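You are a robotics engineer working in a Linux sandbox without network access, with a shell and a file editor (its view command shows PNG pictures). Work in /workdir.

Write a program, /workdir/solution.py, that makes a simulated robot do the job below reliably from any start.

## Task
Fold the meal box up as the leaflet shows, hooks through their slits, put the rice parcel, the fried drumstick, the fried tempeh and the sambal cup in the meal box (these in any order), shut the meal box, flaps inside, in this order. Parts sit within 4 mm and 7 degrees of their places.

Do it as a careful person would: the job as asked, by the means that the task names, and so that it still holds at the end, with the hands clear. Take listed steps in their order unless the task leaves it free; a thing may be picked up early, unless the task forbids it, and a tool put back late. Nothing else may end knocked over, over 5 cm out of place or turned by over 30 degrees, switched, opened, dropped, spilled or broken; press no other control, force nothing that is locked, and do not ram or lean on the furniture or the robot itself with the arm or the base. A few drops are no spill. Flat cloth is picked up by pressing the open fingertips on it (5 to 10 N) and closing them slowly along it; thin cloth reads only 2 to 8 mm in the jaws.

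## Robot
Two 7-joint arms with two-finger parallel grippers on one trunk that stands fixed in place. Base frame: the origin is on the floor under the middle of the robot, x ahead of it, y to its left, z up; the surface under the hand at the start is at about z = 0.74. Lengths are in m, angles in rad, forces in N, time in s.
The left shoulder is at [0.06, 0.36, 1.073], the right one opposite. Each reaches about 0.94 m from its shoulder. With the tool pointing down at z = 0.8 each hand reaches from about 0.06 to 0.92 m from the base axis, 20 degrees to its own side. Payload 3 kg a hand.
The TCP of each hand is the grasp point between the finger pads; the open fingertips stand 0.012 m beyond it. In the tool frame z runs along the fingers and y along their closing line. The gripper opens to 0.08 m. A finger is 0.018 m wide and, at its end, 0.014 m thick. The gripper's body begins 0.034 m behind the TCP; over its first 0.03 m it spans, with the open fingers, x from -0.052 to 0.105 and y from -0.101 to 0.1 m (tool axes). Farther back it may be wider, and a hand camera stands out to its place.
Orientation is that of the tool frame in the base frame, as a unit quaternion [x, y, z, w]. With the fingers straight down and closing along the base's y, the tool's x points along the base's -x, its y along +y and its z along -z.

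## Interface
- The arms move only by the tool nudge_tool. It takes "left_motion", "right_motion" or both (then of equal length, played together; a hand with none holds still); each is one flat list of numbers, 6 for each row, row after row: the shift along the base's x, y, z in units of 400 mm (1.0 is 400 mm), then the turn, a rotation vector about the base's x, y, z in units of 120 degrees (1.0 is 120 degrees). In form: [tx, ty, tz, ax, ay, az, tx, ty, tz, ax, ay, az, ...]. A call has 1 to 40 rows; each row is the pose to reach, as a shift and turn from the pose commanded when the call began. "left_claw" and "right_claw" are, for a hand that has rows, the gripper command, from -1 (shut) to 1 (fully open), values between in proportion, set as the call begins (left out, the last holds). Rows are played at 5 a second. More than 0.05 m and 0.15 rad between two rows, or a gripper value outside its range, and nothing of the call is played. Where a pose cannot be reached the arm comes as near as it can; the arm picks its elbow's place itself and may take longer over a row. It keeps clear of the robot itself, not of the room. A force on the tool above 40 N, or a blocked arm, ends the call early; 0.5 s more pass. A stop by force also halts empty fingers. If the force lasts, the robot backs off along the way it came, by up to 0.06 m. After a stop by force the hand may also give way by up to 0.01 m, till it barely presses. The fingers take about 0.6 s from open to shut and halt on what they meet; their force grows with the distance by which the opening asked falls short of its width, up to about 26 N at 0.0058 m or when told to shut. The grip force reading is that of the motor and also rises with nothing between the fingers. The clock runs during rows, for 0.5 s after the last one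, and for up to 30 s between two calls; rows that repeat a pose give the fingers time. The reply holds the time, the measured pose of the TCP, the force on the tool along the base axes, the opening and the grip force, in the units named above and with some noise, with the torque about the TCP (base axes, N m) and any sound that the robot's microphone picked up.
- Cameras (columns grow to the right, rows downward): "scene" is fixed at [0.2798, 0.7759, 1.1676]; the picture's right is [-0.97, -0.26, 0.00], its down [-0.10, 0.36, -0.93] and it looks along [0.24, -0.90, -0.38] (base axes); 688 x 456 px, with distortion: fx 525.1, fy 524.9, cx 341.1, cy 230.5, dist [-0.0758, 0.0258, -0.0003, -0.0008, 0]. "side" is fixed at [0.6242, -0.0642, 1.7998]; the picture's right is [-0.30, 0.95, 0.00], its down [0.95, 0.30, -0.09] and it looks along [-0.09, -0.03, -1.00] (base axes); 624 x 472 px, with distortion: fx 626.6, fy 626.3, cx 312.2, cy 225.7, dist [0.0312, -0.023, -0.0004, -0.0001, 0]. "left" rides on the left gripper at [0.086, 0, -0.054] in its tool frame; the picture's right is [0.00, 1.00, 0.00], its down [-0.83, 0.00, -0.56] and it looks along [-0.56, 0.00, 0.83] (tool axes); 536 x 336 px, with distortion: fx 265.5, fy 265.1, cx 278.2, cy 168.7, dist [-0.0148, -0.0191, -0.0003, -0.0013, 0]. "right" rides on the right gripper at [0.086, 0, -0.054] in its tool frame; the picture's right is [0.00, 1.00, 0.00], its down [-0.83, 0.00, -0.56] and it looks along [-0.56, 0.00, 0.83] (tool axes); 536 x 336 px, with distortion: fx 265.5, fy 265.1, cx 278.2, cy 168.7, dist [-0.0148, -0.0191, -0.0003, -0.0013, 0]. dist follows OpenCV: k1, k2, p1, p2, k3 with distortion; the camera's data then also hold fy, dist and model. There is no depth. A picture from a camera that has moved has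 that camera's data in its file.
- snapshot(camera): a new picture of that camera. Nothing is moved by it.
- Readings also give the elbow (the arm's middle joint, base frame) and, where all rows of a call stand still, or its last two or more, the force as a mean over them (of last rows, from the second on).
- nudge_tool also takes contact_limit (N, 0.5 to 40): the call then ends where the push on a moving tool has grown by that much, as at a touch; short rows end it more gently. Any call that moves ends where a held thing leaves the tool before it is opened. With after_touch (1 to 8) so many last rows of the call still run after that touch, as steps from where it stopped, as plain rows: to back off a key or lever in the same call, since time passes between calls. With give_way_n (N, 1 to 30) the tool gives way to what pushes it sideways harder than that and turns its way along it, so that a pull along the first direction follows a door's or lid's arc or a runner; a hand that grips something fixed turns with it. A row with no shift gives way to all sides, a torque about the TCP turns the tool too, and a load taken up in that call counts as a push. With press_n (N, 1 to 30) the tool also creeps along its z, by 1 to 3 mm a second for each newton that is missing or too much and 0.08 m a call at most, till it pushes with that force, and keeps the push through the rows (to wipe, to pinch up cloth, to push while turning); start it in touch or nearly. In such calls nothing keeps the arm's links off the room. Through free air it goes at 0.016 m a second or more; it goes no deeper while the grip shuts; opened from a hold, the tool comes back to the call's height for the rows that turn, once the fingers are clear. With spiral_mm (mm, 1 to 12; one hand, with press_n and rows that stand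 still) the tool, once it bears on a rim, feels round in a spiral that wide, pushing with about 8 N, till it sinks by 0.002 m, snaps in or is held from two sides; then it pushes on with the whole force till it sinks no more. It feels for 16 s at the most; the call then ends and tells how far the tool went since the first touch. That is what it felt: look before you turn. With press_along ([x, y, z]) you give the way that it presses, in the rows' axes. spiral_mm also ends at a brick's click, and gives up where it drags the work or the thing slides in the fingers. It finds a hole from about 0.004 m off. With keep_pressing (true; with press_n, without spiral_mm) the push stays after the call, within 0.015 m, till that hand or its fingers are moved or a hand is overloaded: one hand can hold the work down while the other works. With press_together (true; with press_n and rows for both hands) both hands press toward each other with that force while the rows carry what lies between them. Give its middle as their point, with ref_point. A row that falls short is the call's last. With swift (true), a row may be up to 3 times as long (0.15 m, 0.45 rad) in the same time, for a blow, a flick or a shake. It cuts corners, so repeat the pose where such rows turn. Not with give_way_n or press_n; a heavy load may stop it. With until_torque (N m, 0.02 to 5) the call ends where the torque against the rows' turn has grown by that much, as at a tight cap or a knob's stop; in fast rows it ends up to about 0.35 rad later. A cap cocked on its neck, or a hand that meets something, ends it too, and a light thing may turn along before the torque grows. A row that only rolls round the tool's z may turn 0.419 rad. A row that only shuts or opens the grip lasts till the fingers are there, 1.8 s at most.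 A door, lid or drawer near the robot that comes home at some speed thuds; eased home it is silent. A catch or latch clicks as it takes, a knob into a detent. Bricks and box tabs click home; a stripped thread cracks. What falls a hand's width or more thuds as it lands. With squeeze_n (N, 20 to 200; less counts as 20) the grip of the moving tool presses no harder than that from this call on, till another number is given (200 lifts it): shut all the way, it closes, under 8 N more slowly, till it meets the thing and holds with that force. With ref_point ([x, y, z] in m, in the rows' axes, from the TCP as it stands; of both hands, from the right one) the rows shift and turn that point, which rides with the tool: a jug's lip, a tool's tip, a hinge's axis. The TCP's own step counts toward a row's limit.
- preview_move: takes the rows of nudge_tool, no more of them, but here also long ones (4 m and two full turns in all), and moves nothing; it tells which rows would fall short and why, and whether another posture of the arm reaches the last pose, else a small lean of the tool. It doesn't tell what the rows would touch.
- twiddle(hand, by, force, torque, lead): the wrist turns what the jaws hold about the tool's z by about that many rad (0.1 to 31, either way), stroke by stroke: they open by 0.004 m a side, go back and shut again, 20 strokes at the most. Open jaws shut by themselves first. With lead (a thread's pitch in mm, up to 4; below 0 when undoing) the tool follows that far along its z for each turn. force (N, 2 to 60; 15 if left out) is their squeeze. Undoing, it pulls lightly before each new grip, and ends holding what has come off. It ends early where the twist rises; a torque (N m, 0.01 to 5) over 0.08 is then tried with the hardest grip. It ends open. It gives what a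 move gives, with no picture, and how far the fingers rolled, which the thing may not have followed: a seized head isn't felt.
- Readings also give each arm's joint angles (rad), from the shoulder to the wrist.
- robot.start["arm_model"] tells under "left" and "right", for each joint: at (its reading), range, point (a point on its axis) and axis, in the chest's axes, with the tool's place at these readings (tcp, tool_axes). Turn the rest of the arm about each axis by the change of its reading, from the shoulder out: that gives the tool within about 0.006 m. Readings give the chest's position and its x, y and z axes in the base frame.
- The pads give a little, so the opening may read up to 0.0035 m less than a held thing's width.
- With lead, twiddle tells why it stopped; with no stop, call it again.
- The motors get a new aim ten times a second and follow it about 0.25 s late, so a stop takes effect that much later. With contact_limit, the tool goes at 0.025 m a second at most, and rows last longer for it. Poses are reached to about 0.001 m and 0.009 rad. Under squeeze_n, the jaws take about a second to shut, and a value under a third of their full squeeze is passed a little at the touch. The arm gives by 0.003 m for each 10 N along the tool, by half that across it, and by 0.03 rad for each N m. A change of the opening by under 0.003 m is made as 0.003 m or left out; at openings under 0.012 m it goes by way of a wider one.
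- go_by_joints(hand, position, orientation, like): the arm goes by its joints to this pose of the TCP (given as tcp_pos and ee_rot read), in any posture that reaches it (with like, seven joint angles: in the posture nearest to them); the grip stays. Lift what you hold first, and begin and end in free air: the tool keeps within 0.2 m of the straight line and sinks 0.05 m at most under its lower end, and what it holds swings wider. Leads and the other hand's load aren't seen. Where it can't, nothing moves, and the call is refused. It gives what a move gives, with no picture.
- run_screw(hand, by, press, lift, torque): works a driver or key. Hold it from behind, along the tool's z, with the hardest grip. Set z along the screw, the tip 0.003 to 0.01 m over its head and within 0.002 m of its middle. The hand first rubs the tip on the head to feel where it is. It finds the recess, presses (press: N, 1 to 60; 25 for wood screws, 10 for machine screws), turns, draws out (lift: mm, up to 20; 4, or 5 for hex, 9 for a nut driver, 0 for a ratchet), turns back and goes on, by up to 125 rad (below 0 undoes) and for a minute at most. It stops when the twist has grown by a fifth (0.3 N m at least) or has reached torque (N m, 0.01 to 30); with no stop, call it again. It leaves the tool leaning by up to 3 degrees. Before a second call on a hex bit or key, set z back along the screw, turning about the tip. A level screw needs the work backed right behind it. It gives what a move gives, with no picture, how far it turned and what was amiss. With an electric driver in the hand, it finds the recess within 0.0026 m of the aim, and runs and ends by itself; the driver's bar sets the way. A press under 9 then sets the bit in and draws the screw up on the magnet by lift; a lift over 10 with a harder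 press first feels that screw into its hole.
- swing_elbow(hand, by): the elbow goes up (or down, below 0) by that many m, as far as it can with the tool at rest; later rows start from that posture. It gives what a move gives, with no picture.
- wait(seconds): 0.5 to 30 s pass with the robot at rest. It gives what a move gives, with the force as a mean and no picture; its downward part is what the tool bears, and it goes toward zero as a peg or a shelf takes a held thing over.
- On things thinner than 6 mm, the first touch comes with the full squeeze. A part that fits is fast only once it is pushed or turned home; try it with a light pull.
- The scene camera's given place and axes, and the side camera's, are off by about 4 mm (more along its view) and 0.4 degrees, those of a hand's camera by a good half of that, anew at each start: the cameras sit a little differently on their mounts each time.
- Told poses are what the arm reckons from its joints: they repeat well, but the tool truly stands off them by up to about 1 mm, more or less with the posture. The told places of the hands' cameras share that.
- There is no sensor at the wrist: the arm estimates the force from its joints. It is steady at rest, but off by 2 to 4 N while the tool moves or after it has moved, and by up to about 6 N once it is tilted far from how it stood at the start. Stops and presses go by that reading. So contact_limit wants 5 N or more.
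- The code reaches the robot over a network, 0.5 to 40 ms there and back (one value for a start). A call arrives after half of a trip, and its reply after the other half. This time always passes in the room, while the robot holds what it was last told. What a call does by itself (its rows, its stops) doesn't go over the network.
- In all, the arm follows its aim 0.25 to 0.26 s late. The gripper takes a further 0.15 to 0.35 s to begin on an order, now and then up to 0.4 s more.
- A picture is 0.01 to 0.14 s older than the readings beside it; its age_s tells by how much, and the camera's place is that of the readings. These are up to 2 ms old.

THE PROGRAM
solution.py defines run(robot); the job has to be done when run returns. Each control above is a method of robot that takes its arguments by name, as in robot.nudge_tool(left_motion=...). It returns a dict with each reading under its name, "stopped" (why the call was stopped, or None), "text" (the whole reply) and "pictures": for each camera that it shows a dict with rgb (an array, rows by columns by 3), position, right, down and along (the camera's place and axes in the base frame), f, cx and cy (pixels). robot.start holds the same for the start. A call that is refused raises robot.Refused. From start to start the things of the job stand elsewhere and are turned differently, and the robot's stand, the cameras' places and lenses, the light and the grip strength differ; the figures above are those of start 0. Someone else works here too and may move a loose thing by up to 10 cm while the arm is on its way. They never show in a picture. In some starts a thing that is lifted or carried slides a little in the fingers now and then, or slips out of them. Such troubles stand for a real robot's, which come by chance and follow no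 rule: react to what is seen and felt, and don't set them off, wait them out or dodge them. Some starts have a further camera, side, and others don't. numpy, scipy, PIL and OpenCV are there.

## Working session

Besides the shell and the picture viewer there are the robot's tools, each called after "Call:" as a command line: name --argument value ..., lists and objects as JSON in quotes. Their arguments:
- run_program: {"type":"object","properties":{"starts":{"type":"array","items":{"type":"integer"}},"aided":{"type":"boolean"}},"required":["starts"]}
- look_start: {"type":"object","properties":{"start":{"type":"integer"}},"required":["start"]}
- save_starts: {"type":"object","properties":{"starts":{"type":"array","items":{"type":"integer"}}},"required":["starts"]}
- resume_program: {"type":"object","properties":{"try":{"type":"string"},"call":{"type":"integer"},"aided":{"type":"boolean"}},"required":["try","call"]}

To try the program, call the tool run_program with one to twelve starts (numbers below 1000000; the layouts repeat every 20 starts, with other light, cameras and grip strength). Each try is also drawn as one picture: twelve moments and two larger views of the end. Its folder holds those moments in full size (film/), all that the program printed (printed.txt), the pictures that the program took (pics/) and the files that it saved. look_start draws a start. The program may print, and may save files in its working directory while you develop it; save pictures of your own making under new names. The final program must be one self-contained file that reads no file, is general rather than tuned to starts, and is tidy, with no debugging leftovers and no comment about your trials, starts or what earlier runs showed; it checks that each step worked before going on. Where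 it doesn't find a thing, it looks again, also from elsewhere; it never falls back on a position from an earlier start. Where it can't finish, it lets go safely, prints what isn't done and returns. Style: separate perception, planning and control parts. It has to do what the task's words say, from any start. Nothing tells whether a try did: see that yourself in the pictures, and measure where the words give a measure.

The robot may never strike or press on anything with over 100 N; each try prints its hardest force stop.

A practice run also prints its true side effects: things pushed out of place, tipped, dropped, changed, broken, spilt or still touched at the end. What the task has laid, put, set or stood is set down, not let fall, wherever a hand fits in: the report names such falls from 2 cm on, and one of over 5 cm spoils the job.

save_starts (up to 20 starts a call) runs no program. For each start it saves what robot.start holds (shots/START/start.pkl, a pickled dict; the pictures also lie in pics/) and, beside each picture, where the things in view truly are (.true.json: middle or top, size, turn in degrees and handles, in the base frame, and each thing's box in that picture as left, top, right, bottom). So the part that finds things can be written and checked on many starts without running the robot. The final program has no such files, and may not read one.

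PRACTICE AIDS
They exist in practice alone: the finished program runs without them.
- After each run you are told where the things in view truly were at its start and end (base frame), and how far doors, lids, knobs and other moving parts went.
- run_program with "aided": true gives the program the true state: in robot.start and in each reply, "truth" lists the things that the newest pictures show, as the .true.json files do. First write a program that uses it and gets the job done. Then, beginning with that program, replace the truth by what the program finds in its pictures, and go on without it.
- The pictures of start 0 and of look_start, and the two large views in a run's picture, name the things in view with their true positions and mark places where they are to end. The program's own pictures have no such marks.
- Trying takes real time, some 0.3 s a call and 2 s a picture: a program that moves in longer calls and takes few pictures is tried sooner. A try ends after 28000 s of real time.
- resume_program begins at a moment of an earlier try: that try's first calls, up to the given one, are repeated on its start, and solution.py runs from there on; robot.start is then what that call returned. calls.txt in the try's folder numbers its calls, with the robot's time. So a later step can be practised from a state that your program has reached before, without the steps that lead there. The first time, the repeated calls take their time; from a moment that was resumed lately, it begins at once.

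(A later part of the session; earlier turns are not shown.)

```bash
cd /workdir && cat dev/ctl.py dev/dbg.py dev/mk.py; cat dev/S dev/L
```

```text
# ======================================================================================
# Control
# ======================================================================================

class Setback(Exception):
    """A move was cut short, or a check showed that a step has not worked."""


class Arms:
    """Plays waypoints, given in a movable work frame, on both arms."""

    def __init__(self, robot):
        self.robot = robot
        self.frame = Pose((0, 0, TABLE))
        self.reading = robot.wait(seconds=0.5)
        self.commanded = {hand: self.measured(hand) for hand in HANDS}
        self.clicks = 0
        self.still = True

    def read(self, hand, what):
        return np.array(self.reading[f"{HANDS[hand]}_{what}"], float)

    def measured(self, hand):
        return Pose(1000 * self.read(hand, "tcp_pos"), Rotation.from_quat(self.read(hand, "ee_rot")).as_matrix())

    def pose(self, hand):
        return self.frame.inverse() @ self.measured(hand)

    def aim(self, hand):
        return (self.frame.inverse() @ self.commanded[hand]).at(FAST)

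    def gap(self, hand):
        return 1000 * float(self.read(hand, "finger_gap"))

    def wait(self, seconds):
        self.reading = self.robot.wait(seconds=float(np.clip(seconds, 0.5, 30)))
        self.still = True

    def go(self, hand, *way, gap=None, **options):
        self.move({hand: way}, {} if gap is None else {hand: gap}, **options)

    def pinch(self, hand):
        """Shut the fingers on a piece of card."""
        self.go(hand, gap=0)
        st(self, f'pinched {self.gap(hand):.2f}', hand)  #DEV
        if not 0.3 < self.gap(hand) < 6:
            raise Setback("the fingers have missed the card")

    def move(self, ways, gaps=None, carrying=False, **options):
        """Move the hands together along their waypoints, with their openings set at the outset."""
        paths = {hand: interpolate(hand, self.commanded[hand], [self.frame @ pose for pose in way])
                 for hand, way in ways.items()}
        count = max(map(len, paths.values()))
        paths = {hand: path + path[-1:] * (count - len(path)) for hand, path in paths.items()}
        standing, done = dict(self.commanded), 0
        while done < count:
            stop = self.play({hand: path[done:done + 40] for hand, path in paths.items()}, gaps or {}, options)
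            if not stop:
                done += 40
            elif "left the tool" not in stop and "contact_limit" in options:
                return
            elif "left the tool" in stop and not carrying:
                # Two open fingers on the card count as holding it, so that letting go of it stops the move.
                done += int(re.search(r"row (\d+)", stop)[1]) - 1
                paths = {hand: paths.get(hand, [standing[hand]] * count) for hand in HANDS}
            else:
                raise Setback(f"a move was {stop}")

    def play(self, paths, gaps, options):
        """One call of the robot; returns why it was stopped, if it was."""
        call = dict(options)
        for hand, path in paths.items():
            origin, rows = self.commanded[hand], []
            for pose in path:
                rows += list((pose.p - origin.p) / 400)
                rows += list(Rotation.from_matrix(pose.R @ origin.R.T).as_rotvec() / np.radians(120))
            call[f"{HANDS[hand]}_motion"] = [float(value) for value in rows]
            if hand in gaps:
                call[f"{HANDS[hand]}_claw"] = float(np.clip(gaps[hand] / 40 - 1, -1, 1))
        try:
            self.reading = self.robot.nudge_tool(**call)
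        except self.robot.Refused as refusal:
            raise Setback(f"a move was refused: {refusal}")
        self.still = False
        self.clicks += self.reading["text"].count("click")
        trace_text(self)  #DEV
        if self.reading["stopped"]:
            self.commanded = {hand: self.measured(hand) for hand in HANDS}
            return self.reading["stopped"]
        self.commanded.update({hand: path[-1] for hand, path in paths.items()})
        short = [hand for hand in paths if f"{HANDS[hand]} hand out of reach" in self.reading["text"]]
        if short:
            log('SHORT', [(h, self.aim(h).p, self.pose(h).p, self.reading[HANDS[h] + '_joint angles']) for h in short])  #DEV
            self.commanded.update({hand: self.measured(hand) for hand in short})
            raise Setback("an arm fell short of its pose")

    def go_by_joints(self, hand, pose, like):
        """In free air: to a pose in the base frame, in the posture nearest to these joint angles."""
        try:
            self.reading = self.robot.go_by_joints(
                hand=HANDS[hand], position=(pose.p / 1000).tolist(),
                orientation=Rotation.from_matrix(pose.R).as_quat().tolist(), like=like.tolist())
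        except self.robot.Refused as refusal:
            raise Setback(f"a move was refused: {refusal}")
        self.still = False
        trace_text(self)  #DEV
        self.commanded[hand] = pose
        if self.reading["stopped"] or np.linalg.norm(self.measured(hand).p - pose.p) > 3:
            self.commanded = {each: self.measured(each) for each in HANDS}
            raise Setback("an arm fell short of its pose")

    def settle(self, hand, spread):
        """In free air: swing the elbow out or in, till the third joint leads the first by spread."""
        for _ in range(3):
            joints = self.read(hand, "joint angles")
            lack = spread - (joints[2] - joints[0])
            if abs(lack) < 0.3:
                break
            self.go_by_joints(hand, self.commanded[hand], joints + 0.6 * lack * vec(-1, 0, 1, 0, 0, 0, 0))
np.set_printoptions(precision=1, suppress=True, linewidth=200)
LOG=open('log.txt','w')
def log(*a):
    print(*a,file=LOG); LOG.flush()
SH={'meal box':'box','left wall':'LW','right wall':'RW','front wall':'FW','back wall':'BW','lid':'LID','tuck flap':'TF','left lid wing':'LWG','right lid wing':'RWG'}
for a in('front','back'):
    for b in('left','right'):
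        SH[f'{a} {b} corner tab']=(a[0]+b[0]).upper()+'T'; SH[f'{a} {b} hook']=(a[0]+b[0]).upper()+'H'
def truth(r): return {SH.get(t['name'].replace('meal box ',''),t['name']):t for t in r.get('truth',[])}
SEEN={}
JL=open('joints.txt','w')
def pz(P): return (P.p.tolist(),P.R.tolist())
def trace_text(A):
    TR.update(truth(A.reading))
    print(A.reading['time'],*[A.reading[n+k] for n in HANDS.values() for k in('_joint angles','_elbow')],file=JL); JL.flush()
    for l in A.reading['text'].split('\n'):
        if (not l.startswith(('time','left','right','chest')) or ':' not in l or ' hand ' in l) and 'stops so far' not in l: log('   !!',l[:150])
def st(A,tag,*hs):
    T=truth(A.reading); b=T.get('box')
    new={k:T[k]['now'] for k in sorted(T) if abs(T[k].get('now',0)-SEEN.get(k,0))>0.7}
    log(tag,A.reading['time'],*[f"{HANDS[h][0]}{A.pose(h).p-A.aim(h).p} F{(A.read(h,'contact_force')@A.frame.R).round()}" for h in hs],
        f"| {A.frame.inverse().apply(1000*vec(*b['centre'])).round()} {wrap(b['yaw']-A.frame.yaw):.0f} t{b['tilt']}" if b else '',' '.join(f"{k}={v:g}" for k,v in new.items()))
    SEEN.update(new)
def js(A): log([(A.reading[n+'_joint angles'],A.reading[n+'_elbow']) for n in HANDS.values()])
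LR={1:'R',-1:'L'}; FB={-1:'F',1:'B'}
TN={'lid':'LID','tuck':'TF'}
for s_ in(1,-1):
    TN['side',s_]=LR[s_]+'W'; TN['wing',s_]=LR[s_]+'WG'; TN['wall',s_]=FB[s_]+'W'
    for e_ in(1,-1): TN['tab',s_,e_]=FB[e_]+LR[s_]+'T'; TN['hook',s_,e_]=FB[e_]+LR[s_]+'H'
LOOKS=open('looks.txt','w'); VIEWS=[]; TR={}
def trace_edge(s): log('edge',[(int(MAP_X[i]),round(float(s[i]),2)) for i in np.flatnonzero((s>.3)&(s==ndimage.maximum_filter1d(s,9)))])
def trace_view(J,hand,reply,parts):
    TR.update(truth(J.arms.reading)); TR.update(truth(reply)); p=reply['pictures'][HANDS[hand]]
    VIEWS.append(dict(hand=hand,t=J.arms.reading['time'],pos=list(map(float,p['position'])),arms={h:(pz(J.arms.measured(h)),J.arms.gap(h)) for h in HANDS}))
def true_frame():
    b=TR['box']; yaw=b['yaw']
    ax=[heading(TR[k]['axis'])-o for k,o in(('LW',90),('RW',-90),('FW',180),('BW',0),('LID',0)) if k in TR]
    ax=[a for a in ax if abs(wrap(a-yaw))<1]
    if ax: yaw+=wrap(ax[0]-yaw)*0.8
    return flat_pose(b['centre'][0]*1000,b['centre'][1]*1000,740,yaw)
def bz(b): return b and (b.frame.p.tolist(),float(b.frame.yaw),{k:float(v) for k,v in b.angles.items()})
def trace_look(J,views,box,scans):
    rec=dict(views=VIEWS[-len(views):],prior=bz(J.box),box=bz(box),scans=scans,mounts={h:pz(m) for h,m in J.mounts.items()})
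    s=f"LOOK{len(VIEWS)} {VIEWS[-1]['t']} {''.join(HANDS[v.hand][0] for v in views)}"
    if box: s+=f" {box.frame.p[:2]} {box.frame.yaw:.1f} a{agreement(views,box):.2f}"
    if 'box' in TR:
        F=true_frame(); rec['true']=bz(Box(F,{k:TR.get(n,{}).get('now',0) for k,n in TN.items()}))
        if box:
            s+=f" err{F.inverse().apply(box.frame.p)[:2]} {wrap(box.frame.yaw-F.yaw):.1f} "
            s+=' '.join(f"{n}={box.angles[k]:.0f}/{TR[n]['now']:.0f}" for k,n in TN.items() if n in TR and (k in(scans or()) or abs(box.angles[k]-TR[n]['now'])>max(3,300/PANELS[k].length)))
    elif box: s+=' '+' '.join(f"{TN[k]}={box.angles[k]:.0f}" for k in scans or())
    log(s); print(repr(rec),file=LOOKS); LOOKS.flush()
def true_food(food):
    t=TR.get(food.name)
    return t and flat_pose(*(1000*vec(*t['centre'][:2])),1000*t['foot_top_z'][0],t['yaw']+90*(food is TEMPEH)+180*(food is DRUMSTICK))
def ferr(food,p):
    T=true_food(food); return f"err{T.inverse().apply(p.p)} {wrap(p.yaw-T.yaw,food.period):.0f}" if T else f"{p.p} {p.yaw:.0f}"
def trace_food(F,poses):
    P=sorted(poses,key=lambda p:-F.merit(p)-.2*F.on_tray(p))
    log(f'  food{len(VIEWS)}',F.food.name[-6:],*([ferr(F.food,P[0])] if P else []),*[f"{F.merit(p):.2f}{'t'*F.on_tray(p)}" for p in P[:2]])
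def trace_held(P,F,hand,nominal,seen):
    log('  held nominal',ferr(F.food,nominal),f'{F.merit(nominal):.2f} seen',ferr(F.food,seen),f'{F.merit(seen):.2f} tilt',TR.get(F.food.name,{}).get('tilt'),f'gap {P.arms.gap(hand):.1f}')
def trace_stock(P):
    log('  stock',*[f"{f.name[-6:]} {p.p[:2].round()} {p.yaw:.0f} {ferr(f,P.bench.box.frame@p) if TR else ''} t{TR.get(f.name,{}).get('tilt')};" for f,p in P.packed.items()])
TASKS=open('tasks.txt','w'); ALL=[]
def stages():
    S=[getattr(getattr(t.act,'func',t.act),'__self__',None) for t in ALL]
    return [s for s in S if isinstance(s,Folder)][0],[s for s in S if isinstance(s,Packer)][0]
def trace_task(task,B,attempt):
    A=B.arms; F,P=stages(); log(f"== {ALL.index(task)} {task.aim} {'RETRY '*(attempt>{1:9,13:3}.get(ALL.index(task),0))}{A.reading['time']}")
    print(repr(dict(n=ALL.index(task),t=A.reading['time'],cmd={h:pz(p) for h,p in A.commanded.items()},box=bz(B.box),mounts={h:pz(m) for h,m in B.mounts.items()},holder=B.holder,
        edge=B.table and int(B.table.edge),place=F.place and pz(F.place),rise={h:float(r) for h,r in F.rise.items()},packed={f.name:pz(p) for f,p in P.packed.items()})),file=TASKS); TASKS.flush()
RESUME=[]; LAST=99
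def trace_start(B,tasks):
    ALL.extend(tasks)
    if not RESUME: return tasks[:LAST]
    R=min(RESUME,key=lambda r:abs(r['t']+.5-B.arms.reading['time'])); F,P=stages(); mk=lambda t:Pose(t[0],np.array(t[1])); b=R['box']
    B.arms.commanded={h:mk(t) for h,t in R['cmd'].items()}; B.believe(Box(flat_pose(*b[0],b[1]),b[2])); B.mounts.update({h:mk(m) for h,m in R['mounts'].items()}); B.holder=R['holder']
    B.table=Table.__new__(Table); B.table.edge=R['edge']; B.table.room=np.full((400,800),99.); F.place=mk(R['place']); F.rise=R['rise']
    P.packed.update({f:mk(R['packed'][f.name]) for f in SPOTS if f.name in R['packed']})
    return tasks[R['n']:LAST]
def trace_end(B):
    st(B.arms,'end'); B.arms.wait(5); st(B.arms,'end+30')
    for c in('scene','side'):
        with suppress(B.robot.Refused): TR.update(truth(B.robot.snapshot(camera=c)))
    log('END',B.arms.reading['time'],' '.join(f"{n}={TR[n]['now']:g}" for n in TN.values() if n in TR))
#!/usr/bin/env python3
"""mk.py files... : concatenates into solution.py, adds which_start(robot) for experiments"""
import sys,glob,json,re
F={}
for f in glob.glob('/workdir/shots/*/pics/000_scene.json'):
    F[int(f.split('/')[-3])]=json.load(open(f))['position']
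src=''.join(open('/workdir/dev/'+f).read()+'\n' for f in 'geo.py see.py plan.py ctl.py job.py dbg.py'.split()+[a for a in sys.argv[1:] if a.endswith('.py')])
for f in sys.argv[1:]:
    if '=' in f: src+=f+'\n'
    if '@' in f:   # run@task : restores the state at the task's first attempt, prints the call to resume at
        r,n=f.split('@'); d=glob.glob(f'/workdir/runs/{r}*')[0] if '_' not in r else '/workdir/runs/'+r
        S=[s for s in map(eval,open(d+'/tasks.txt')) if s['n']==int(n)][0]; src+=f'\nRESUME.append({S!r})\n'
        print('resume',d,[l for l in open(d+'/calls.txt') if l[0].isdigit() and 'snapshot' not in l and float(l.split()[1])<=S['t']+.06][-1])
if 'which_start' in src:
    src+=f"\n_FP={F}\ndef which_start(robot):\n    p=robot.start['pictures']['scene']['position']\n    return min(_FP,key=lambda k:np.linalg.norm(p-_FP[k]))\n"
compile(src,'solution.py','exec')
open('/workdir/solution.py','w').write(src)
import symtable,builtins
top=symtable.symtable(src,'solution.py','exec'); known={s.get_name() for s in top.get_symbols() if s.is_assigned() or s.is_imported() or s.is_namespace()}|set(dir(builtins))
def walk(t):
    for s in t.get_symbols():
        if s.is_global() and s.is_referenced() and s.get_name() not in known: print('UNDEFINED',s.get_name(),'in',t.get_name())
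    for c in t.get_children(): walk(c)
walk(top)
#!/usr/bin/env python3
"""S [n] : short summary of the last n runs"""
import sys,glob,re,os,time
print(time.strftime('%H:%M'))
for d in sorted(glob.glob('/workdir/runs/*'))[-int((sys.argv+[1])[1]):]:
    print('#',d.split('/')[-1]); task=''; worst=[]; amin=(9,0)
    if not os.path.exists(d+'/log.txt'): continue
    for l in open(d+'/log.txt'):
        l=l.rstrip()
        if l.startswith('=='): task=l.split()[1]
        if re.search('RETRY|SETBACK|SHORT|^END|!! (?!heard: click|stopped)|refused',l): print('  ',task,l[:110])
        m=re.match(r'LOOK(\d+).* a(-?[\d.]+)( err\[(.*?)\] (\S+))?',l)
        if m and int(task)>2:
            amin=min(amin,(float(m[2]),m[1]))
            if m[3]: worst.append((max(*[abs(float(x)) for x in m[4].split()],1.5*abs(float(m[5]))),m[1]))
    print('   worst',[(round(a,1),b) for a,b in sorted(worst)[:-5:-1]],'amin',amin)
#!/bin/bash
date; for d in $(ls -d /workdir/runs/* | tail -${1:-1}); do echo == $d; cat $d/log.txt; done
```

```bash
cd /workdir && for n in 120 127; do echo "##### $n"; sed -n '/^== 20/,$p' runs/057_start$n/log.txt | cut -c1-230 | head -48; done
```

```text
##### 120
== 20 crease the tuck flap 676.8
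LOOK85 684.4 lr [448.9  -4.1] -87.1 a0.72 err[-0.9 -0. ] 0.7 LID=-1/0 BRT=89/91 FRT=89/90 BLT=90/90 FLT=90/90
pinched 1.20 688.1 l[ 0.1  0.1 -0.1] F[ 0. -1.  1.] | [1. 0. 1.] 0 t0 LID=-1.1
rolled 691.2 l[0.  0.7 0.8] F[-1. -1. -1.] | [ 1. 19.  2.] 0 t1 LID=5.8 TF=81.7
LOOK87 699.6 lr [464.7  -3.5] -85.7 a0.72 err[-0.5 -0.3] 0.7 LID=0/1 TF=36/33 BRT=88/91 FRT=89/90 BLT=89/90 FLT=89/90
== 21 bend the lid forward 699.6
lid bent 707.2 l[-0.3  0.1  0.2] F[0. 0. 2.] | [ 1. -1.  1.] -0 t0 LID=64.8 TF=33
LOOK89 712.4 lr [464.2  -4.2] -85.9 a0.72 err[-0.8  0.2] 0.1 LID=32/32 TF=34/33 BRT=88/90 FRT=88/90 BLT=89/90 FLT=90/90
== 22 shut the lid with its flaps inside 712.4
LOOK91 715.2 lr [464.3  -4.2] -85.9 a0.70 err[-0.8  0.4] 0.1 RWG=30/35 BRT=88/90 FRT=88/90 LWG=28/34 BLT=89/90 FLT=89/90
wings 0.0 0.0 717.4 l[0.1 0.3 0.4] F[-0. -3.  0.] r[0.1 0.1 0.1] F[-1. -0. -0.] | [ 1. -0.  1.] -0 t0 BLT=90
wings 24.0 24.0 718.7 l[-0.7  0.4 -0.2] F[ 3. -1.  0.] r[-0.6  0.7 -0.2] F[-1. -0.  1.] | [ 1. -0.  1.] -0 t0 LID=32
wings 24.0 24.7 722.4 l[-0.2  0.5  0.2] F[0. 1. 1.] r[-0.4 -0.4 -0.8] F[-1. -0.  1.] | [ 5. -3.  1.] -5 t0 LID=25.7 LWG=61.1 RWG=126
wings 25.0 25.9 723.9 l[-1.1  0.6  2. ] F[ 0. -2.  6.] r[0.5 0.4 0. ] F[ 0. -1.  3.] | [ 6. -5.  1.] -3 t0 LID=30.5 LWG=39.3 RWG=128.5
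wings 24.2 25.4 725.4 l[-0.9  1.1  1.7] F[-4. -1.  3.] r[0.6 0.8 2. ] F[ 3. -3.  6.] | [ 7. -4.  1.] -3 t0 FLT=90 LWG=31.7
   !! stopped in row 5 (left hand): the held thing left the tool; the commanded pose is now the measured one
on lid 732.2 l[ 0.1 -0.3  0. ] F[ 1. -1.  3.] | [-8. -7.  1.] -4 t0 LID=59.4 LWG=34.8 RWG=89.4
tuck [ 68. -92.  87.] 55.9 734.8 l[-0.5 -0.  -0.1] F[-0. -1.  2.] | [-8. -7.  1.] -4 t0 LID=67.7
tuck [ 70.  -44.4  65. ] 57.8 742.9 l[ 1.3 -3.6  7.8] F[ -4. -15.  17.] | [-8. -5. 23.] -5 t22 BW=88.5 LID=87.8 RWG=88.7 TF=62.1
tuck [ 78.  -52.   61.5] 61.7 744.5 l[ 2.1 -3.   8.4] F[ -4. -16.  19.] | [-8. -5. 20.] -5 t19 LID=89.4 TF=47.6
tuck [ 82.  -54.5  61. ] 63.6 745.8 l[ 2.2 -3.4  9.8] F[ -3. -16.  21.] | [-8. -5. 18.] -5 t18 LID=90.2 TF=36.9
tuck [ 82. -68.  61.] 75.1 747.1 l[ 0.9 -1.2  2.9] F[-0. -8.  8.] | [-8. -3. 10.] -4 t9 LID=88.3 TF=19.8
tuck [ 90.8 -68.   60. ] 70.6 750.6 l[ 0.4 -0.2  0.5] F[ 1. -0.  3.] | [-8. 12.  1.] -3 t0 FRT=89.9 LID=91.4 LWG=3.6 TF=-24.8
LOOK93 756.0 lr [478.5   5.7] -89.1 a0.55 err[-0.6  2.5] 0.2 LID=56/58 TF=51/-5 RWG=92/89 BRT=89/90 FRT=88/90 LWG=19/22 BLT=89/90 FLT=89/90
== 22 shut the lid with its flaps inside RETRY 756.0
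LOOK95 760.7 lr [478.6   5.5] -89.1 a0.48 err[-0.5  2.6] 0.2 TF=51/-5 RWG=92/89 BRT=89/90 FRT=89/90 LWG=18/22 BLT=89/90 FLT=89/90
lifted 768.7 r[ 0.3 -0.1 -0.6] F[ 1. -2.  0.] | [ 1. -3.  1.] 0 t0 LID=42.7 LWG=21.5 RWG=71.6 TF=-4.9
LOOK97 771.6 lr [478.5   5.5] -89.1 a0.61 err[-0.5  2.5] 0.2 LID=41/43 TF=75/-5 RWG=24/72 BRT=89/90 FRT=89/90 LWG=18/22 BLT=89/90 FLT=89/90
== 22 shut the lid with its flaps inside RETRY 771.6
LOOK99 774.5 lr [478.5   5.6] -89.1 a0.61 err[-0.6  2.5] 0.2 TF=75/-5 RWG=30/72 BRT=89/90 FRT=89/90 LWG=19/22 BLT=89/90 FLT=90/90
wings 0.0 0.0 776.7 l[-0.3  0.   0.6] F[ 1. -1.  0.] r[-0.1  0.5 -0.4] F[-1.  1.  1.] | [ 1. -2.  1.] 0 t0 
wings 24.0 24.0 778.0 l[-0.8  0.1  0.5] F[ 1. -1.  0.] r[-0.2  0.2 -0.1] F[-0.  0.  2.] | [ 1. -2.  1.] 0 t0 
wings 24.0 24.0 780.7 l[0.  0.4 0.6] F[-1.  0.  1.] r[-0.1  0.4 -0.3] F[0. 0. 1.] | [ 6. -3.  1.] 0 t0 LID=41 LWG=89.9 RWG=123.8
wings 24.0 25.9 782.5 l[-0.5  0.   0.1] F[ 0. -2.  0.] r[0.4 0.7 2. ] F[-0. -1.  6.] | [ 6. -3.  1.] -1 t0 LID=39.5 LWG=87.8 RWG=128.7
wings 24.0 25.0 783.9 l[-0.6  0.1  0.5] F[ 0. -1.  1.] r[0.1 0.6 0.9] F[2. 0. 4.] | [ 4. -2.  1.] -1 t0 LWG=93.6 RWG=124.9
on lid 790.2 r[-0.3 -0.6 -0.2] F[-1.  0.  1.] | [ 5. -2.  1.] -1 t0 LID=61.8 LWG=86.1 RWG=89
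tuck [ 68. -92.  87.] 55.9 792.8 r[ 0.1 -0.1 -0.3] F[-1.  1.  0.] | [ 5. -2.  1.] -1 t0 LID=69.5
tuck [ 70.  -48.5  65. ] 56.9 800.0 r[-0.2 -1.7  0.2] F[-0. -3.  2.] | [4. 1. 1.] 1 t0 LID=72.5 TF=-1.7
tuck [ 78.  -52.   61.5] 56.4 801.0 r[-0.2 -0.1  0.5] F[-1. -2.  2.] | [4. 1. 1.] 1 t0 LID=79.1 TF=-30.9
tuck [ 82.  -54.5  61. ] 56.6 801.6 r[-0.2 -0.   0.9] F[-2. -1.  3.] | [4. 0. 1.] 1 t0 LID=82 TF=-40.5
tuck [ 82. -68.  61.] 70.1 803.0 r[-0.5  0.1  0.5] F[-0.  0.  1.] | [ 3. -4.  1.] 1 t0 TF=-13.7
tuck [ 90.8 -68.   60. ] 69.8 806.5 r[-0.5 -0.4  3.1] F[ 1. -2.  7.] | [ 3. -4.  1.] 1 t0 LID=87.8 TF=-56.6
LOOK101 812.1 lr [479.8   3. ] -87.5 a0.58 err[-0.9  2.8] 0.2 LID=64/66 TF=22/-14 RWG=92/89 BRT=89/90 FRT=89/90 LWG=90/86 BLT=89/90 FLT=90/90
== 22 shut the lid with its flaps inside RETRY 812.1
LOOK103 815.0 lr [479.8   2.9] -87.6 a0.59 err[-0.8  2.8] 0.2 TF=22/-14 RWG=92/89 BRT=89/90 FRT=89/90 LWG=90/86 BLT=89/90 FLT=89/90
on lid 818.6 r[-0.9  0.9  0. ] F[-2.  1.  0.] | [ 1. -3.  1.] -0 t0 LID=65.5 TF=-13.5
tuck [ 68. -92.  87.] 55.7 819.8 r[-0.2 -0.1  0.1] F[0. 1. 0.] | [ 1. -3.  1.] -0 t0 LID=69.2
tuck [ 70.  -43.2  65. ] 56.6 827.8 r[-0.1 -1.5 -0.1] F[ 0. -4.  2.] | [0. 3. 1.] 2 t0 LID=78.5 TF=-40.7
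##### 127
== 20 crease the tuck flap 711.8
LOOK86 720.2 lr [446.5   7.6] -90.1 a0.66 err[-0.6  0.5] -0.1 LID=-3/-1 BRT=90/91 FRT=89/90 BLT=88/91 FLT=87/90
pinched 1.10 724.0 r[-0.  -0.1  0.1] F[-1. -2.  2.] | [ 1. -1.  1.] 0 t0 LID=-2.6
rolled 727.4 r[-0.3 -0.6  0.1] F[-1. -1.  2.] | [ 1. 21.  1.] 0 t1 LID=6.8 TF=79.8
LOOK88 737.0 lr [465.4   7.3] -90.8 a0.66 err[-0.3  0.4] -0.2 LID=-0/1 TF=36/31 BRT=89/91 FRT=89/90 BLT=89/91 FLT=87/90
== 21 bend the lid forward 737.0
lid bent 746.5 l[0.1 0.4 0.5] F[ 0. -1.  2.] | [ 1. -3.  1.] 1 t0 LID=63.8 TF=31.5
LOOK90 751.9 lr [462.4   6.9] -90.4 a0.66 err[-0.9  0.4] -0.4 LID=33/33 TF=32/32 BRT=89/90 FRT=88/90 BLT=88/91 FLT=87/90
== 22 shut the lid with its flaps inside 751.9
LOOK92 754.9 lr [462.5   6.8] -90.4 a0.65 err[-0.8  0.5] -0.4 RWG=30/35 BRT=89/90 FRT=88/90 LWG=37/37 BLT=89/91 FLT=87/90
wings 0.0 0.0 757.8 l[ 0.1 -1.   0.3] F[1. 2. 2.] r[-0.5 -0.9  0.1] F[-3. -1.  3.] | [ 1. -1.  1.] 0 t0 
wings 24.0 24.0 759.9 l[0.5 0.6 0.1] F[0. 1. 2.] r[0.6 0.4 0.1] F[-2.  0.  1.] | [ 1. -1.  1.] 0 t0 LID=33.2
wings 24.6 24.3 762.7 l[-0.2  0.1  0.2] F[-1.  1.  2.] r[ 0.1 -0.   0.1] F[-1.  1.  2.] | [ 1. -2.  1.] -1 t0 LID=26.1 LWG=93.4 RWG=101.4
wings 23.2 24.3 765.5 l[-1.  0.  0.] F[ 0. -0.  1.] r[ 0.  -0.2  0.1] F[ 0. -0.  3.] | [ 2. -6.  1.] -1 t0 LID=31.9 LWG=97.8 RWG=118.7
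wings 23.2 24.3 767.0 l[-0.3 -0.3  0.9] F[-1.  1.  3.] r[-0.3 -0.1  0.9] F[ 2. -0.  4.] | [ 2. -7.  1.] -1 t0 LWG=101.9
on lid 773.5 r[-0.6 -0.1 -0.2] F[-1. -1.  2.] | [ 4. -8.  1.] 0 t0 LID=57.2 LWG=90 RWG=89.3
tuck [ 68. -92.  87.] 55.9 776.2 r[-0.6 -0.2  0.2] F[-1.  1.  2.] | [ 4. -8.  1.] 0 t0 LID=65.4
tuck [ 70.  -44.2  65. ] 55.9 783.6 r[-1.2 -1.1  3.5] F[-2. -2.  6.] | [4. 3. 1.] 1 t0 BW=89 LID=68.7 TF=107.2
tuck [ 78.  -52.   61.5] 55.9 784.8 r[-1.   0.6  1. ] F[-2.  2.  4.] | [ 4. -1.  1.] 0 t0 FRT=90 LID=76.9
tuck [ 82.  -54.5  61. ] 56.2 785.5 r[-0.7 -0.2  0.1] F[-2.  2.  3.] | [ 4. -1.  1.] 0 t0 LID=81.9 TF=99.5
tuck [ 82. -68.  61.] 69.9 787.0 r[-0.3 -0.3  0. ] F[-3.  0. -0.] | [ 4. -2.  1.] 0 t0 LWG=89.1 TF=90.5
tuck [ 90.8 -68.   60. ] 70.2 792.0 r[0.2 0.3 0.1] F[-3. -0.  3.] | [ 4. -2.  1.] 0 t0 LID=91.3 RWG=88.3 TF=85.1
LOOK94 797.8 lr [463.4   3.9] -89.5 a0.72 err[-0.9  2.4] -0.0 LID=90/91 TF=90/85 RWG=90/88 BRT=89/90 FRT=88/90 LWG=90/88 BLT=89/90 FLT=88/90
end 797.8 | [ 1. -2.  1.] -0 t0 FLT=90
end+30 804.4 | [ 1. -2.  1.] -0 t0 
END 804.4 LID=91.4 TF=85.1 RW=90.6 RWG=88.3 BW=88.9 BRT=90.4 BRH=88.2 FRT=90 FRH=88.1 LW=90.7 LWG=88.5 FW=88.5 BLT=90.4 BLH=88.3 FLT=90 FLH=88.7
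```

```bash
cd /workdir && for n in 123 128 139 129 130 131 133; do echo "##### $n"; sed -n '/^== 22/,$p' runs/057_start$n/log.txt | cut -c1-200 | head -16 | grep -v '^wings 0.0\|^== '; done
```

```text
##### 123
LOOK89 706.1 lr [458.2  -0.5] -89.1 a0.68 err[0.5 0.2] 0.2 RWG=32/34 BRT=88/90 FRT=88/90 LWG=31/35 BLT=87/90 FLT=85/90
wings 23.9 23.9 709.8 l[-0.3 -0.  -0.1] F[-1. -2. -0.] r[-0.2  0.1  0. ] F[-0.  0. -1.] | [-1. -0.  1.] 0 t0 LID=32.1
wings 24.1 24.6 712.5 l[-0.3 -0.   0.3] F[-2. -1. -0.] r[0.6 0.1 0.2] F[ 2. -0.  1.] | [-2. -0.  1.] 0 t0 LID=26.5 LWG=102.2 RWG=91.1
wings 24.1 23.9 714.0 l[-1.   0.1  0.4] F[-2. -1.  2.] r[ 0.6 -0.2 -0.2] F[0. 1. 1.] | [-5. -3.  1.] 4 t0 LID=30.6 LWG=122.3 RWG=81.4
wings 24.6 23.9 715.7 l[-1.2  0.8  1.4] F[-3. -0.  4.] r[0.7 0.  0.1] F[ 2. -0. -1.] | [-5. -7.  1.] 7 t0 LWG=115.2 RWG=86.1
on lid 722.1 l[0.2 0.3 6. ] F[-2. -3. 12.] | [-11. -35.   1.] 33 t0 LID=42.5 LWG=78.4 RWG=68.1 TF=41.8
tuck [ 68. -92.  87.] 56.5 724.8 l[-0.2  0.4  1.3] F[-0. -3.  2.] | [-17. -30.   1.] 26 t0 LID=58.8 LWG=66.3 RWG=45.6 TF=22.4
   !! stopped in row 6 (left hand): the held thing left the tool; the commanded pose is now the measured one
tuck [ 70.  -44.4  65. ] 59.0 733.3 l[-0.5 -5.3  8.6] F[-10. -25.  22.] | [-32. -10.   7.] 11 t7 BW=88.4 FRT=90 LID=68.9 TF=31.2
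   !! stopped in row 3 (left hand): the held thing left the tool; the commanded pose is now the measured one
tuck [ 78.  -52.   61.5] 55.9 735.6 l[-1.3 -2.8 -0.8] F[ -6. -11.   2.] | [-36.  -7.   1.] 8 t0 LID=81.1 RWG=28.1 TF=-49.6
tuck [ 82.  -54.5  61. ] 55.9 736.3 l[-0.9 -1.3  1.5] F[ -6. -11.   5.] | [-36.  -7.   1.] 8 t0 LID=80.3 RWG=29.1 TF=-51.5
tuck [ 82. -68.  61.] 70.1 737.7 l[0.4 1.2 1.2] F[-3. -1.  2.] | [-38. -11.   1.] 6 t0 LID=79.3 RWG=31.8 TF=-32.9
tuck [ 90.8 -68.   60. ] 70.3 741.1 l[1.  1.  4.8] F[-3. -6. 12.] | [-37. -11.   1.] 6 t1 FW=89.8 LID=84.8 RWG=21.8 TF=-55.9
##### 128
LOOK91 756.5 lr [561.2   1.2] -90.7 a0.65 err[-0.2  0.2] -0.3 RWG=30/33 BRT=88/90 FRT=88/90 LWG=33/36 BLT=87/91 FLT=87/90
wings 24.0 24.0 759.8 l[-0.1 -0.   0.2] F[ 0. -0.  1.] r[-0.3 -0.5 -0.2] F[-1.  0.  1.] | [ 0. -0.  1.] 1 t0 LID=31.1
wings 24.4 24.4 762.5 l[-0.2  0.4 -0. ] F[-0. -1.  1.] r[ 0.  -0.5 -0.1] F[1. 1. 1.] | [-1. -0.  1.] -0 t0 LID=25.2 LWG=97.5 RWG=98.6
wings 24.0 24.0 764.0 l[-0.8  0.1  0.4] F[-1. -1.  2.] r[ 0.8 -0.2  0.6] F[0. 0. 2.] | [-1. -2.  1.] -0 t0 LID=34.2 LWG=107.6 RWG=107.7
wings 24.0 24.0 765.5 l[ 0.1 -0.2  0.2] F[-1.  0.  3.] r[0.6 0.  0.2] F[1. 1. 3.] | [-1. -3.  1.] -0 t0 LWG=111.1 RWG=108.6
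on lid 771.9 r[-0.1 -0.4  0.5] F[-1.  1.  0.] | [ 2. -3.  1.] 1 t0 LID=58.1 LWG=92.2 RWG=86.3
tuck [ 68. -92.  87.] 56.0 774.5 r[ 0.3 -0.  -0.2] F[-1.  2.  0.] | [ 1. -4.  1.] 1 t0 LID=66.5 LWG=90
tuck [ 70.  -44.1  65. ] 57.4 782.5 r[-1.2 -3.   9.1] F[  4. -15.  18.] | [ 1.  2. 12.] 3 t11 BW=89.4 LID=75.7 TF=71.8
tuck [ 78.  -52.   61.5] 60.6 784.4 r[-1.2 -1.  10.7] F[  4. -12.  21.] | [ 0.  2. 10.] 3 t9 LID=77.4 TF=61.3
tuck [ 82.  -54.5  61. ] 60.4 785.1 r[-1.7  1.3 14.8] F[ 6. -9. 27.] | [ 0.  1. 10.] 2 t9 LID=76.3
tuck [ 82. -68.  61.] 74.0 786.1 r[-0.9  0.1  6.8] F[ 2. -8. 14.] | [1. 4. 1.] 2 t0 BW=88.7 LID=74.7 TF=39.2
tuck [ 90.8 -68.   60. ] 70.2 790.4 r[-0.3 -0.7  0.5] F[-2.  0.  0.] | [ 2. 14.  1.] 1 t0 FLT=90.1 LID=91.6 TF=-4.6
LOOK93 798.6 lr [576.6  -1. ] -90.6 a0.70 err[0.  1.6] -0.1 LID=91/92 TF=90/-5 RWG=20/87 BRT=87/90 FRT=87/90 LWG=90/89 BLT=86/90 FLT=86/90
##### 139
LOOK94 779.6 lr [512.1 -25. ] -89.2 a0.69 err[0.  0.1] 0.2 RWG=31/35 BRT=89/91 FRT=89/90 LWG=30/36 BLT=88/90 FLT=87/90
wings 23.9 23.9 782.9 l[ 0.4 -0.9  0.5] F[0. 0. 1.] r[-0.7  0.2 -0.1] F[1. 0. 0.] | [-0. -0.  1.] 0 t0 LID=31.9
wings 24.7 24.5 785.6 l[-0.4 -0.1  0.4] F[-3.  1.  3.] r[0.1 0.1 0.2] F[3. 2. 1.] | [ 1. -0.  1.] 0 t0 LID=25.5 LWG=91.8 RWG=99.7
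wings 23.2 23.6 787.6 l[-0.5 -0.6  0.2] F[-1.  1.  1.] r[ 0.7 -0.1  0.3] F[ 1.  0. -0.] | [ 4. -5.  1.] -1 t0 LID=32.5 LWG=94.2 RWG=120.5
wings 23.2 23.6 789.6 l[-0.6 -0.1  0.6] F[-1.  2.  1.] r[ 0.2 -0.1  0.4] F[-1. -1.  4.] | [ 3. -5.  1.] -1 t0 FLT=90.1 FRT=90.1 LWG=98 RWG=117.7
on lid 795.9 l[0.2 0.3 0.8] F[-0.  3.  2.] | [-0. -7.  1.] -2 t0 LID=56.6 LWG=89.2 RWG=102.4
tuck [ 68. -92.  87.] 56.2 798.5 l[ 0.3 -0.2  0.1] F[-0.  3.  2.] | [-0. -7.  1.] -2 t0 LID=65.7 RWG=90.1
tuck [ 70.  -44.2  65. ] 59.3 806.0 l[ 1.3 -3.9  8.9] F[ -5. -15.  20.] | [1. 4. 8.] -3 t7 BW=88.6 LID=73 TF=68.1
tuck [ 78.  -52.   61.5] 63.6 807.6 l[ 1.7 -2.6  9.4] F[ -5. -11.  19.] | [2. 3. 6.] -3 t6 LID=75.9 TF=53.3
tuck [ 82.  -54.5  61. ] 67.4 808.3 l[ 1.5 -3.8  8.2] F[ -3. -13.  18.] | [2. 3. 7.] -3 t7 LID=80.8 TF=35.4
tuck [ 82. -68.  61.] 77.3 809.8 l[ 0.7 -1.3  3.6] F[-1. -7.  8.] | [1. 4. 1.] -2 t0 LID=78.3 TF=22.8
tuck [ 90.8 -68.   60. ] 70.7 813.2 l[-0.1  0.1  1.9] F[0. 0. 2.] | [-1. 12.  1.] -2 t0 LID=90.1 LWG=88.2 RWG=88.8 TF=-26.7
LOOK96 817.7 lr [526.5 -23.5] -90.9 a0.68 err[-0.6  2.5] 0.3 LID=82/90 TF=6/-5 RWG=89/89 BRT=89/90 FRT=88/90 LWG=89/88 BLT=88/90 FLT=88/90
##### 129
LOOK91 722.3 lr [454.4  -2.3] -89.0 a0.71 err[ 1.3 -0.6] 0.3 RWG=31/35 BRT=89/90 FRT=89/90 LWG=36/36 BLT=88/90 FLT=87/90
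wings 24.1 24.1 725.9 l[ 0.2 -0.5  0.5] F[-1.  1.  1.] r[-0.3 -0.2  0.2] F[3. 1. 1.] | [-1.  1.  1.] 0 t0 LID=32.2
wings 24.4 24.4 728.6 l[-0.2  0.   0.8] F[-1. -0.  1.] r[-0.1 -0.3  0.2] F[2. 1. 3.] | [-0. -0.  1.] 0 t0 LID=26.2 LWG=98.3 RWG=95.9
wings 24.1 24.1 730.1 l[-0.7 -0.2  0.7] F[-1. -1.  1.] r[-0.1 -0.5  0.2] F[1. 1. 3.] | [-0. -1.  1.] 0 t0 LID=34.8 LWG=109.4 RWG=107.3
wings 24.1 24.1 731.6 l[0.1 0.1 1.7] F[-2. -1.  2.] r[ 0.5 -0.   1.3] F[ 3. -1.  3.] | [-0. -3.  1.] 1 t0 
on lid 738.1 l[ 0.4 -0.5  0.5] F[0. 1. 2.] | [-2. -5.  1.] 0 t0 LID=57.7 LWG=89 RWG=91.1
tuck [ 68. -92.  87.] 56.1 740.8 l[-0.3  0.2  1.2] F[0. 2. 2.] | [-2. -5.  1.] 0 t0 LID=65.5 RWG=89.1
tuck [ 70.  -44.3  65. ] 56.4 748.9 l[ 0.7 -0.1  4. ] F[ 1. -3.  3.] | [-2.  3.  1.] -2 t0 BW=88.6 LID=68.2 TF=107.3
tuck [ 78.  -52.   61.5] 56.8 750.0 l[ 0.3 -0.2  0.9] F[1. 1. 5.] | [-2. -1.  1.] -1 t0 LID=77.7 TF=106.1
tuck [ 82.  -54.5  61. ] 56.8 750.7 l[ 0.2 -0.7  1.4] F[1. 1. 2.] | [-2. -1.  1.] -1 t0 LID=81.6 TF=97.9
tuck [ 82. -68.  61.] 69.6 752.1 l[ 0.3 -0.4  0.1] F[-1.  2.  0.] | [-2. -2.  1.] -1 t0 FW=89.2 LID=82.9 TF=90.9
tuck [ 90.8 -68.   60. ] 69.6 755.5 l[ 0.6 -0.4  0.9] F[-1. -2.  2.] | [-2. -2.  1.] -1 t0 LID=91.2 LWG=88.1 RWG=88.1 TF=85.6
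LOOK93 761.0 lr [453.6   0. ] -89.4 a0.75 err[-0.   1.6] 0.1 LID=91/91 TF=90/86 RWG=90/88 BRT=87/90 FRT=87/90 LWG=90/88 BLT=89/90 FLT=88/90
end 761.0 | [ 0. -2.  1.] -1 t0 FRT=90
##### 130
LOOK94 750.3 lr [556.4 -82.3] -88.5 a0.69 err[ 0.3 -0.6] 0.3 RWG=31/34 BRT=88/90 FRT=88/90 LWG=30/32 BLT=87/90 FLT=87/90
wings 24.1 24.1 755.1 l[ 0.2 -0.3 -0.1] F[ 4. -1. -2.] r[-0.2 -0.2  0.4] F[ 2.  1. -0.] | [-0.  1.  1.] -0 t0 LID=32.2
wings 24.1 24.1 757.8 l[-0.3 -0.1 -0. ] F[-0.  1. -0.] r[-0.  -0.2  0.2] F[1. 2. 1.] | [-0.  1.  1.] 1 t0 LID=26.4 LWG=97.2 RWG=96.8
wings 24.1 24.1 759.5 l[-0.7  0.4  0.3] F[ 3. -0. -2.] r[0.5 0.4 0.2] F[2. 2. 1.] | [-0. -1.  1.] 1 t0 LID=34.5 LWG=105.4 RWG=105.1
wings 24.1 24.1 761.0 l[-1.1  0.3  0.4] F[-0.  0.  3.] r[-0.2 -0.3  0.9] F[ 3.  1. -0.] | [-0. -1.  1.] 1 t0 RWG=106.3
on lid 767.5 l[-0.2  0.8 -0.2] F[ 2. -1.  2.] | [-1. -2.  1.] -0 t0 LID=58.1 LWG=88.1 RWG=93.6
tuck [ 68. -92.  87.] 56.0 770.2 l[-0.7  0.  -0.4] F[ 4. -0.  2.] | [-1. -2.  1.] -0 t0 LID=66.7 RWG=89.4
tuck [ 70.  -44.4  65. ] 57.4 777.7 l[ 0.9 -0.3  6.3] F[ 4. -5. 10.] | [-1.  4.  1.] -0 t0 LID=62.7 TF=101.1
tuck [ 78.  -52.   61.5] 56.7 778.8 l[-0.1  0.5  0. ] F[3. 0. 2.] | [-2.  2.  1.] -0 t0 LID=76.7 TF=104.6
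   !! stopped in row 1 (left hand): the held thing left the tool; the commanded pose is now the measured one
tuck [ 82.  -54.5  61. ] 56.3 780.1 l[-0.3 -0.2  1. ] F[ 3. -1.  2.] | [-2.  2.  1.] -0 t0 FW=89.8 LID=80.4 LW=90.1 TF=95.6
tuck [ 82. -68.  61.] 70.3 781.0 l[-0.1  0.3  0.2] F[ 2. -1.  0.] | [-2.  1.  1.] -0 t0 
tuck [ 90.8 -68.   60. ] 70.3 784.5 l[ 0.4 -0.3  1.4] F[ 5. -2.  3.] | [-2.  1.  1.] -0 t0 FLT=90 LID=88.5 RWG=88.4 TF=90.5
LOOK96 789.1 lr [557.2 -80.5] -88.6 a0.72 err[0.5 0.2] 0.7 LID=90/88 TF=72/90 RWG=89/88 BRT=87/90 FRT=87/90 LWG=90/87 BLT=88/90 FLT=88/90
##### 131
LOOK95 823.1 lr [ 459.6 -134.5] -88.3 a0.69 err[-0.5  0.6] 0.5 RWG=33/35 BRT=87/90 FRT=86/90 LWG=33/35 BLT=86/91 FLT=85/90
wings 24.0 24.0 826.8 l[ 0.  -0.4  0.2] F[-1. -1. -0.] r[-0.3  0.3  0.8] F[ 0. -1.  1.] | [ 0. -1.  1.] -1 t0 LID=31.7
wings 24.4 24.2 829.6 l[0.  0.4 0.3] F[-2.  3.  2.] r[0.1 0.2 0.4] F[ 2. -0.  1.] | [ 0. -1.  1.] -1 t0 LID=26.1 LWG=96.3 RWG=101.1
wings 23.1 23.8 831.6 l[-0.6 -0.8  0.2] F[-2.  2.  1.] r[0.7 0.5 0.9] F[ 2. -2.  2.] | [ 2. -4.  1.] -1 t0 LID=33.3 LWG=97.6 RWG=118.5
wings 23.1 24.0 833.1 l[-0.4  0.2 -0.2] F[-1.  1.  1.] r[0.5 0.  0.8] F[ 2. -1.  4.] | [ 2. -5.  1.] -1 t0 LWG=98.8
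on lid 839.6 l[ 0.3  0.1 -0.3] F[-1. -1.  1.] | [ 0. -6.  1.] -2 t0 LID=57.4 LWG=89.8 RWG=103.6
tuck [ 68. -92.  87.] 56.1 842.3 l[-0.4 -0.1  0.2] F[ 0. -1.  2.] | [ 0. -7.  1.] -2 t0 LID=65.7 RWG=88.6
tuck [ 70.  -44.2  65. ] 57.2 849.8 l[ 1.6 -3.4  9.8] F[ -6. -13.  18.] | [1. 3. 5.] -2 t5 BW=89.7 LID=67.8 LW=90.7 LWG=89.1 TF=82.9
   !! stopped in row 3 (left hand): the held thing left the tool; the commanded pose is now the measured one
tuck [ 78.  -52.   61.5] 55.2 851.9 l[ 1.2 -0.4  1. ] F[-2. -3.  2.] | [1. 1. 1.] -3 t0 LID=77.9 TF=100.5
tuck [ 82.  -54.5  61. ] 55.4 852.6 l[ 1.  -0.4  1.3] F[-0. -0.  5.] | [0. 0. 1.] -3 t0 LID=80.9 TF=95.3
tuck [ 82. -68.  61.] 69.5 853.5 l[ 0.3 -0.6  0.4] F[-1.  2.  0.] | [ 1. -3.  1.] -2 t0 TF=93.5
tuck [ 90.8 -68.   60. ] 69.5 857.0 l[ 0.7 -0.7  1.4] F[-1.  0.  3.] | [ 1. -3.  1.] -2 t0 FW=89.8 LID=89.7 LWG=88.3 TF=88.3
LOOK97 861.6 lr [ 458.3 -136. ] -89.0 a0.72 err[0.1 1.3] 0.6 LID=90/90 TF=90/88 RWG=90/88 BRT=86/90 FRT=86/90 LWG=90/88 BLT=86/90 FLT=85/90
##### 133
LOOK102 825.0 lr [ 506.1 -118. ] -89.7 a0.72 err[-1.   0.1] -0.3 RWG=31/34 BRT=87/90 FRT=86/90 LWG=33/36 BLT=89/91 FLT=87/90
wings 24.1 24.1 829.0 l[-0.3 -0.   0.1] F[-2.  1. -2.] r[0.1 0.5 0.2] F[ 1.  0. -1.] | [ 1. -0.  1.] 1 t0 LID=32.1
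wings 24.5 24.5 831.8 l[0.1 0.6 0.8] F[-3.  0. -1.] r[0.2 0.3 0.6] F[1. 1. 0.] | [-0. -1.  1.] -0 t0 LID=25.6 LWG=95.1 RWG=97.9
wings 24.1 24.1 833.5 l[-0.5 -0.1  0.3] F[-3.  1. -1.] r[0.8 0.4 0.1] F[ 2. -0.  1.] | [ 3. -5.  1.] -0 t0 LID=32.4 LWG=96.9 RWG=116.1
wings 24.1 24.1 835.1 l[-0.5 -0.5  0.2] F[-2.  2.  0.] r[0.7 0.3 0.3] F[-0. -0.  0.] | [ 2. -6.  1.] -0 t0 LWG=99.8 RWG=114.4
on lid 841.5 l[0.1 0.3 0.2] F[-2.  1.  0.] | [-0. -7.  1.] -1 t0 LID=57 LWG=89.7 RWG=98.1
tuck [ 68. -92.  87.] 56.0 844.1 l[-0.2  0.5  0.8] F[-1.  2. -0.] | [-0. -7.  1.] -1 t0 LID=65.2 RWG=88.4
tuck [ 70. -44.  65.] 58.4 852.0 l[ 1.9 -3.8  9.7] F[ -6. -16.  18.] | [2. 4. 7.] -2 t6 BW=88.6 LID=71.4 TF=71.4
tuck [ 78.  -52.   61.5] 61.9 853.8 l[ 2.  -1.7 11.6] F[ -4. -13.  21.] | [2. 4. 5.] -2 t4 LID=72.6 TF=60.1
tuck [ 82.  -54.5  61. ] 64.8 855.2 l[ 2.1 -2.2 12.2] F[ -6. -13.  23.] | [2. 4. 5.] -2 t5 LID=75.2 LWG=89 TF=48.1
tuck [ 82. -68.  61.] 76.3 856.6 l[0.4 1.4 7.6] F[-3. -1. 12.] | [1. 3. 1.] -2 t0 LID=72.8 TF=42.4
tuck [ 90.8 -68.   60. ] 70.3 860.7 l[-0.6 -0.   0.4] F[-0.  1. -0.] | [-1. 14.  1.] -2 t0 FRT=89.9 LID=91.5 LWG=88.2 TF=-14.2
LOOK104 865.2 lr [ 521.1 -116.2] -91.9 a0.72 err[-0.8  1.1] -0.1 LID=88/92 TF=4/-14 RWG=89/88 BRT=87/90 FRT=86/90 LWG=89/88 BLT=89/90 FLT=87/90
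```

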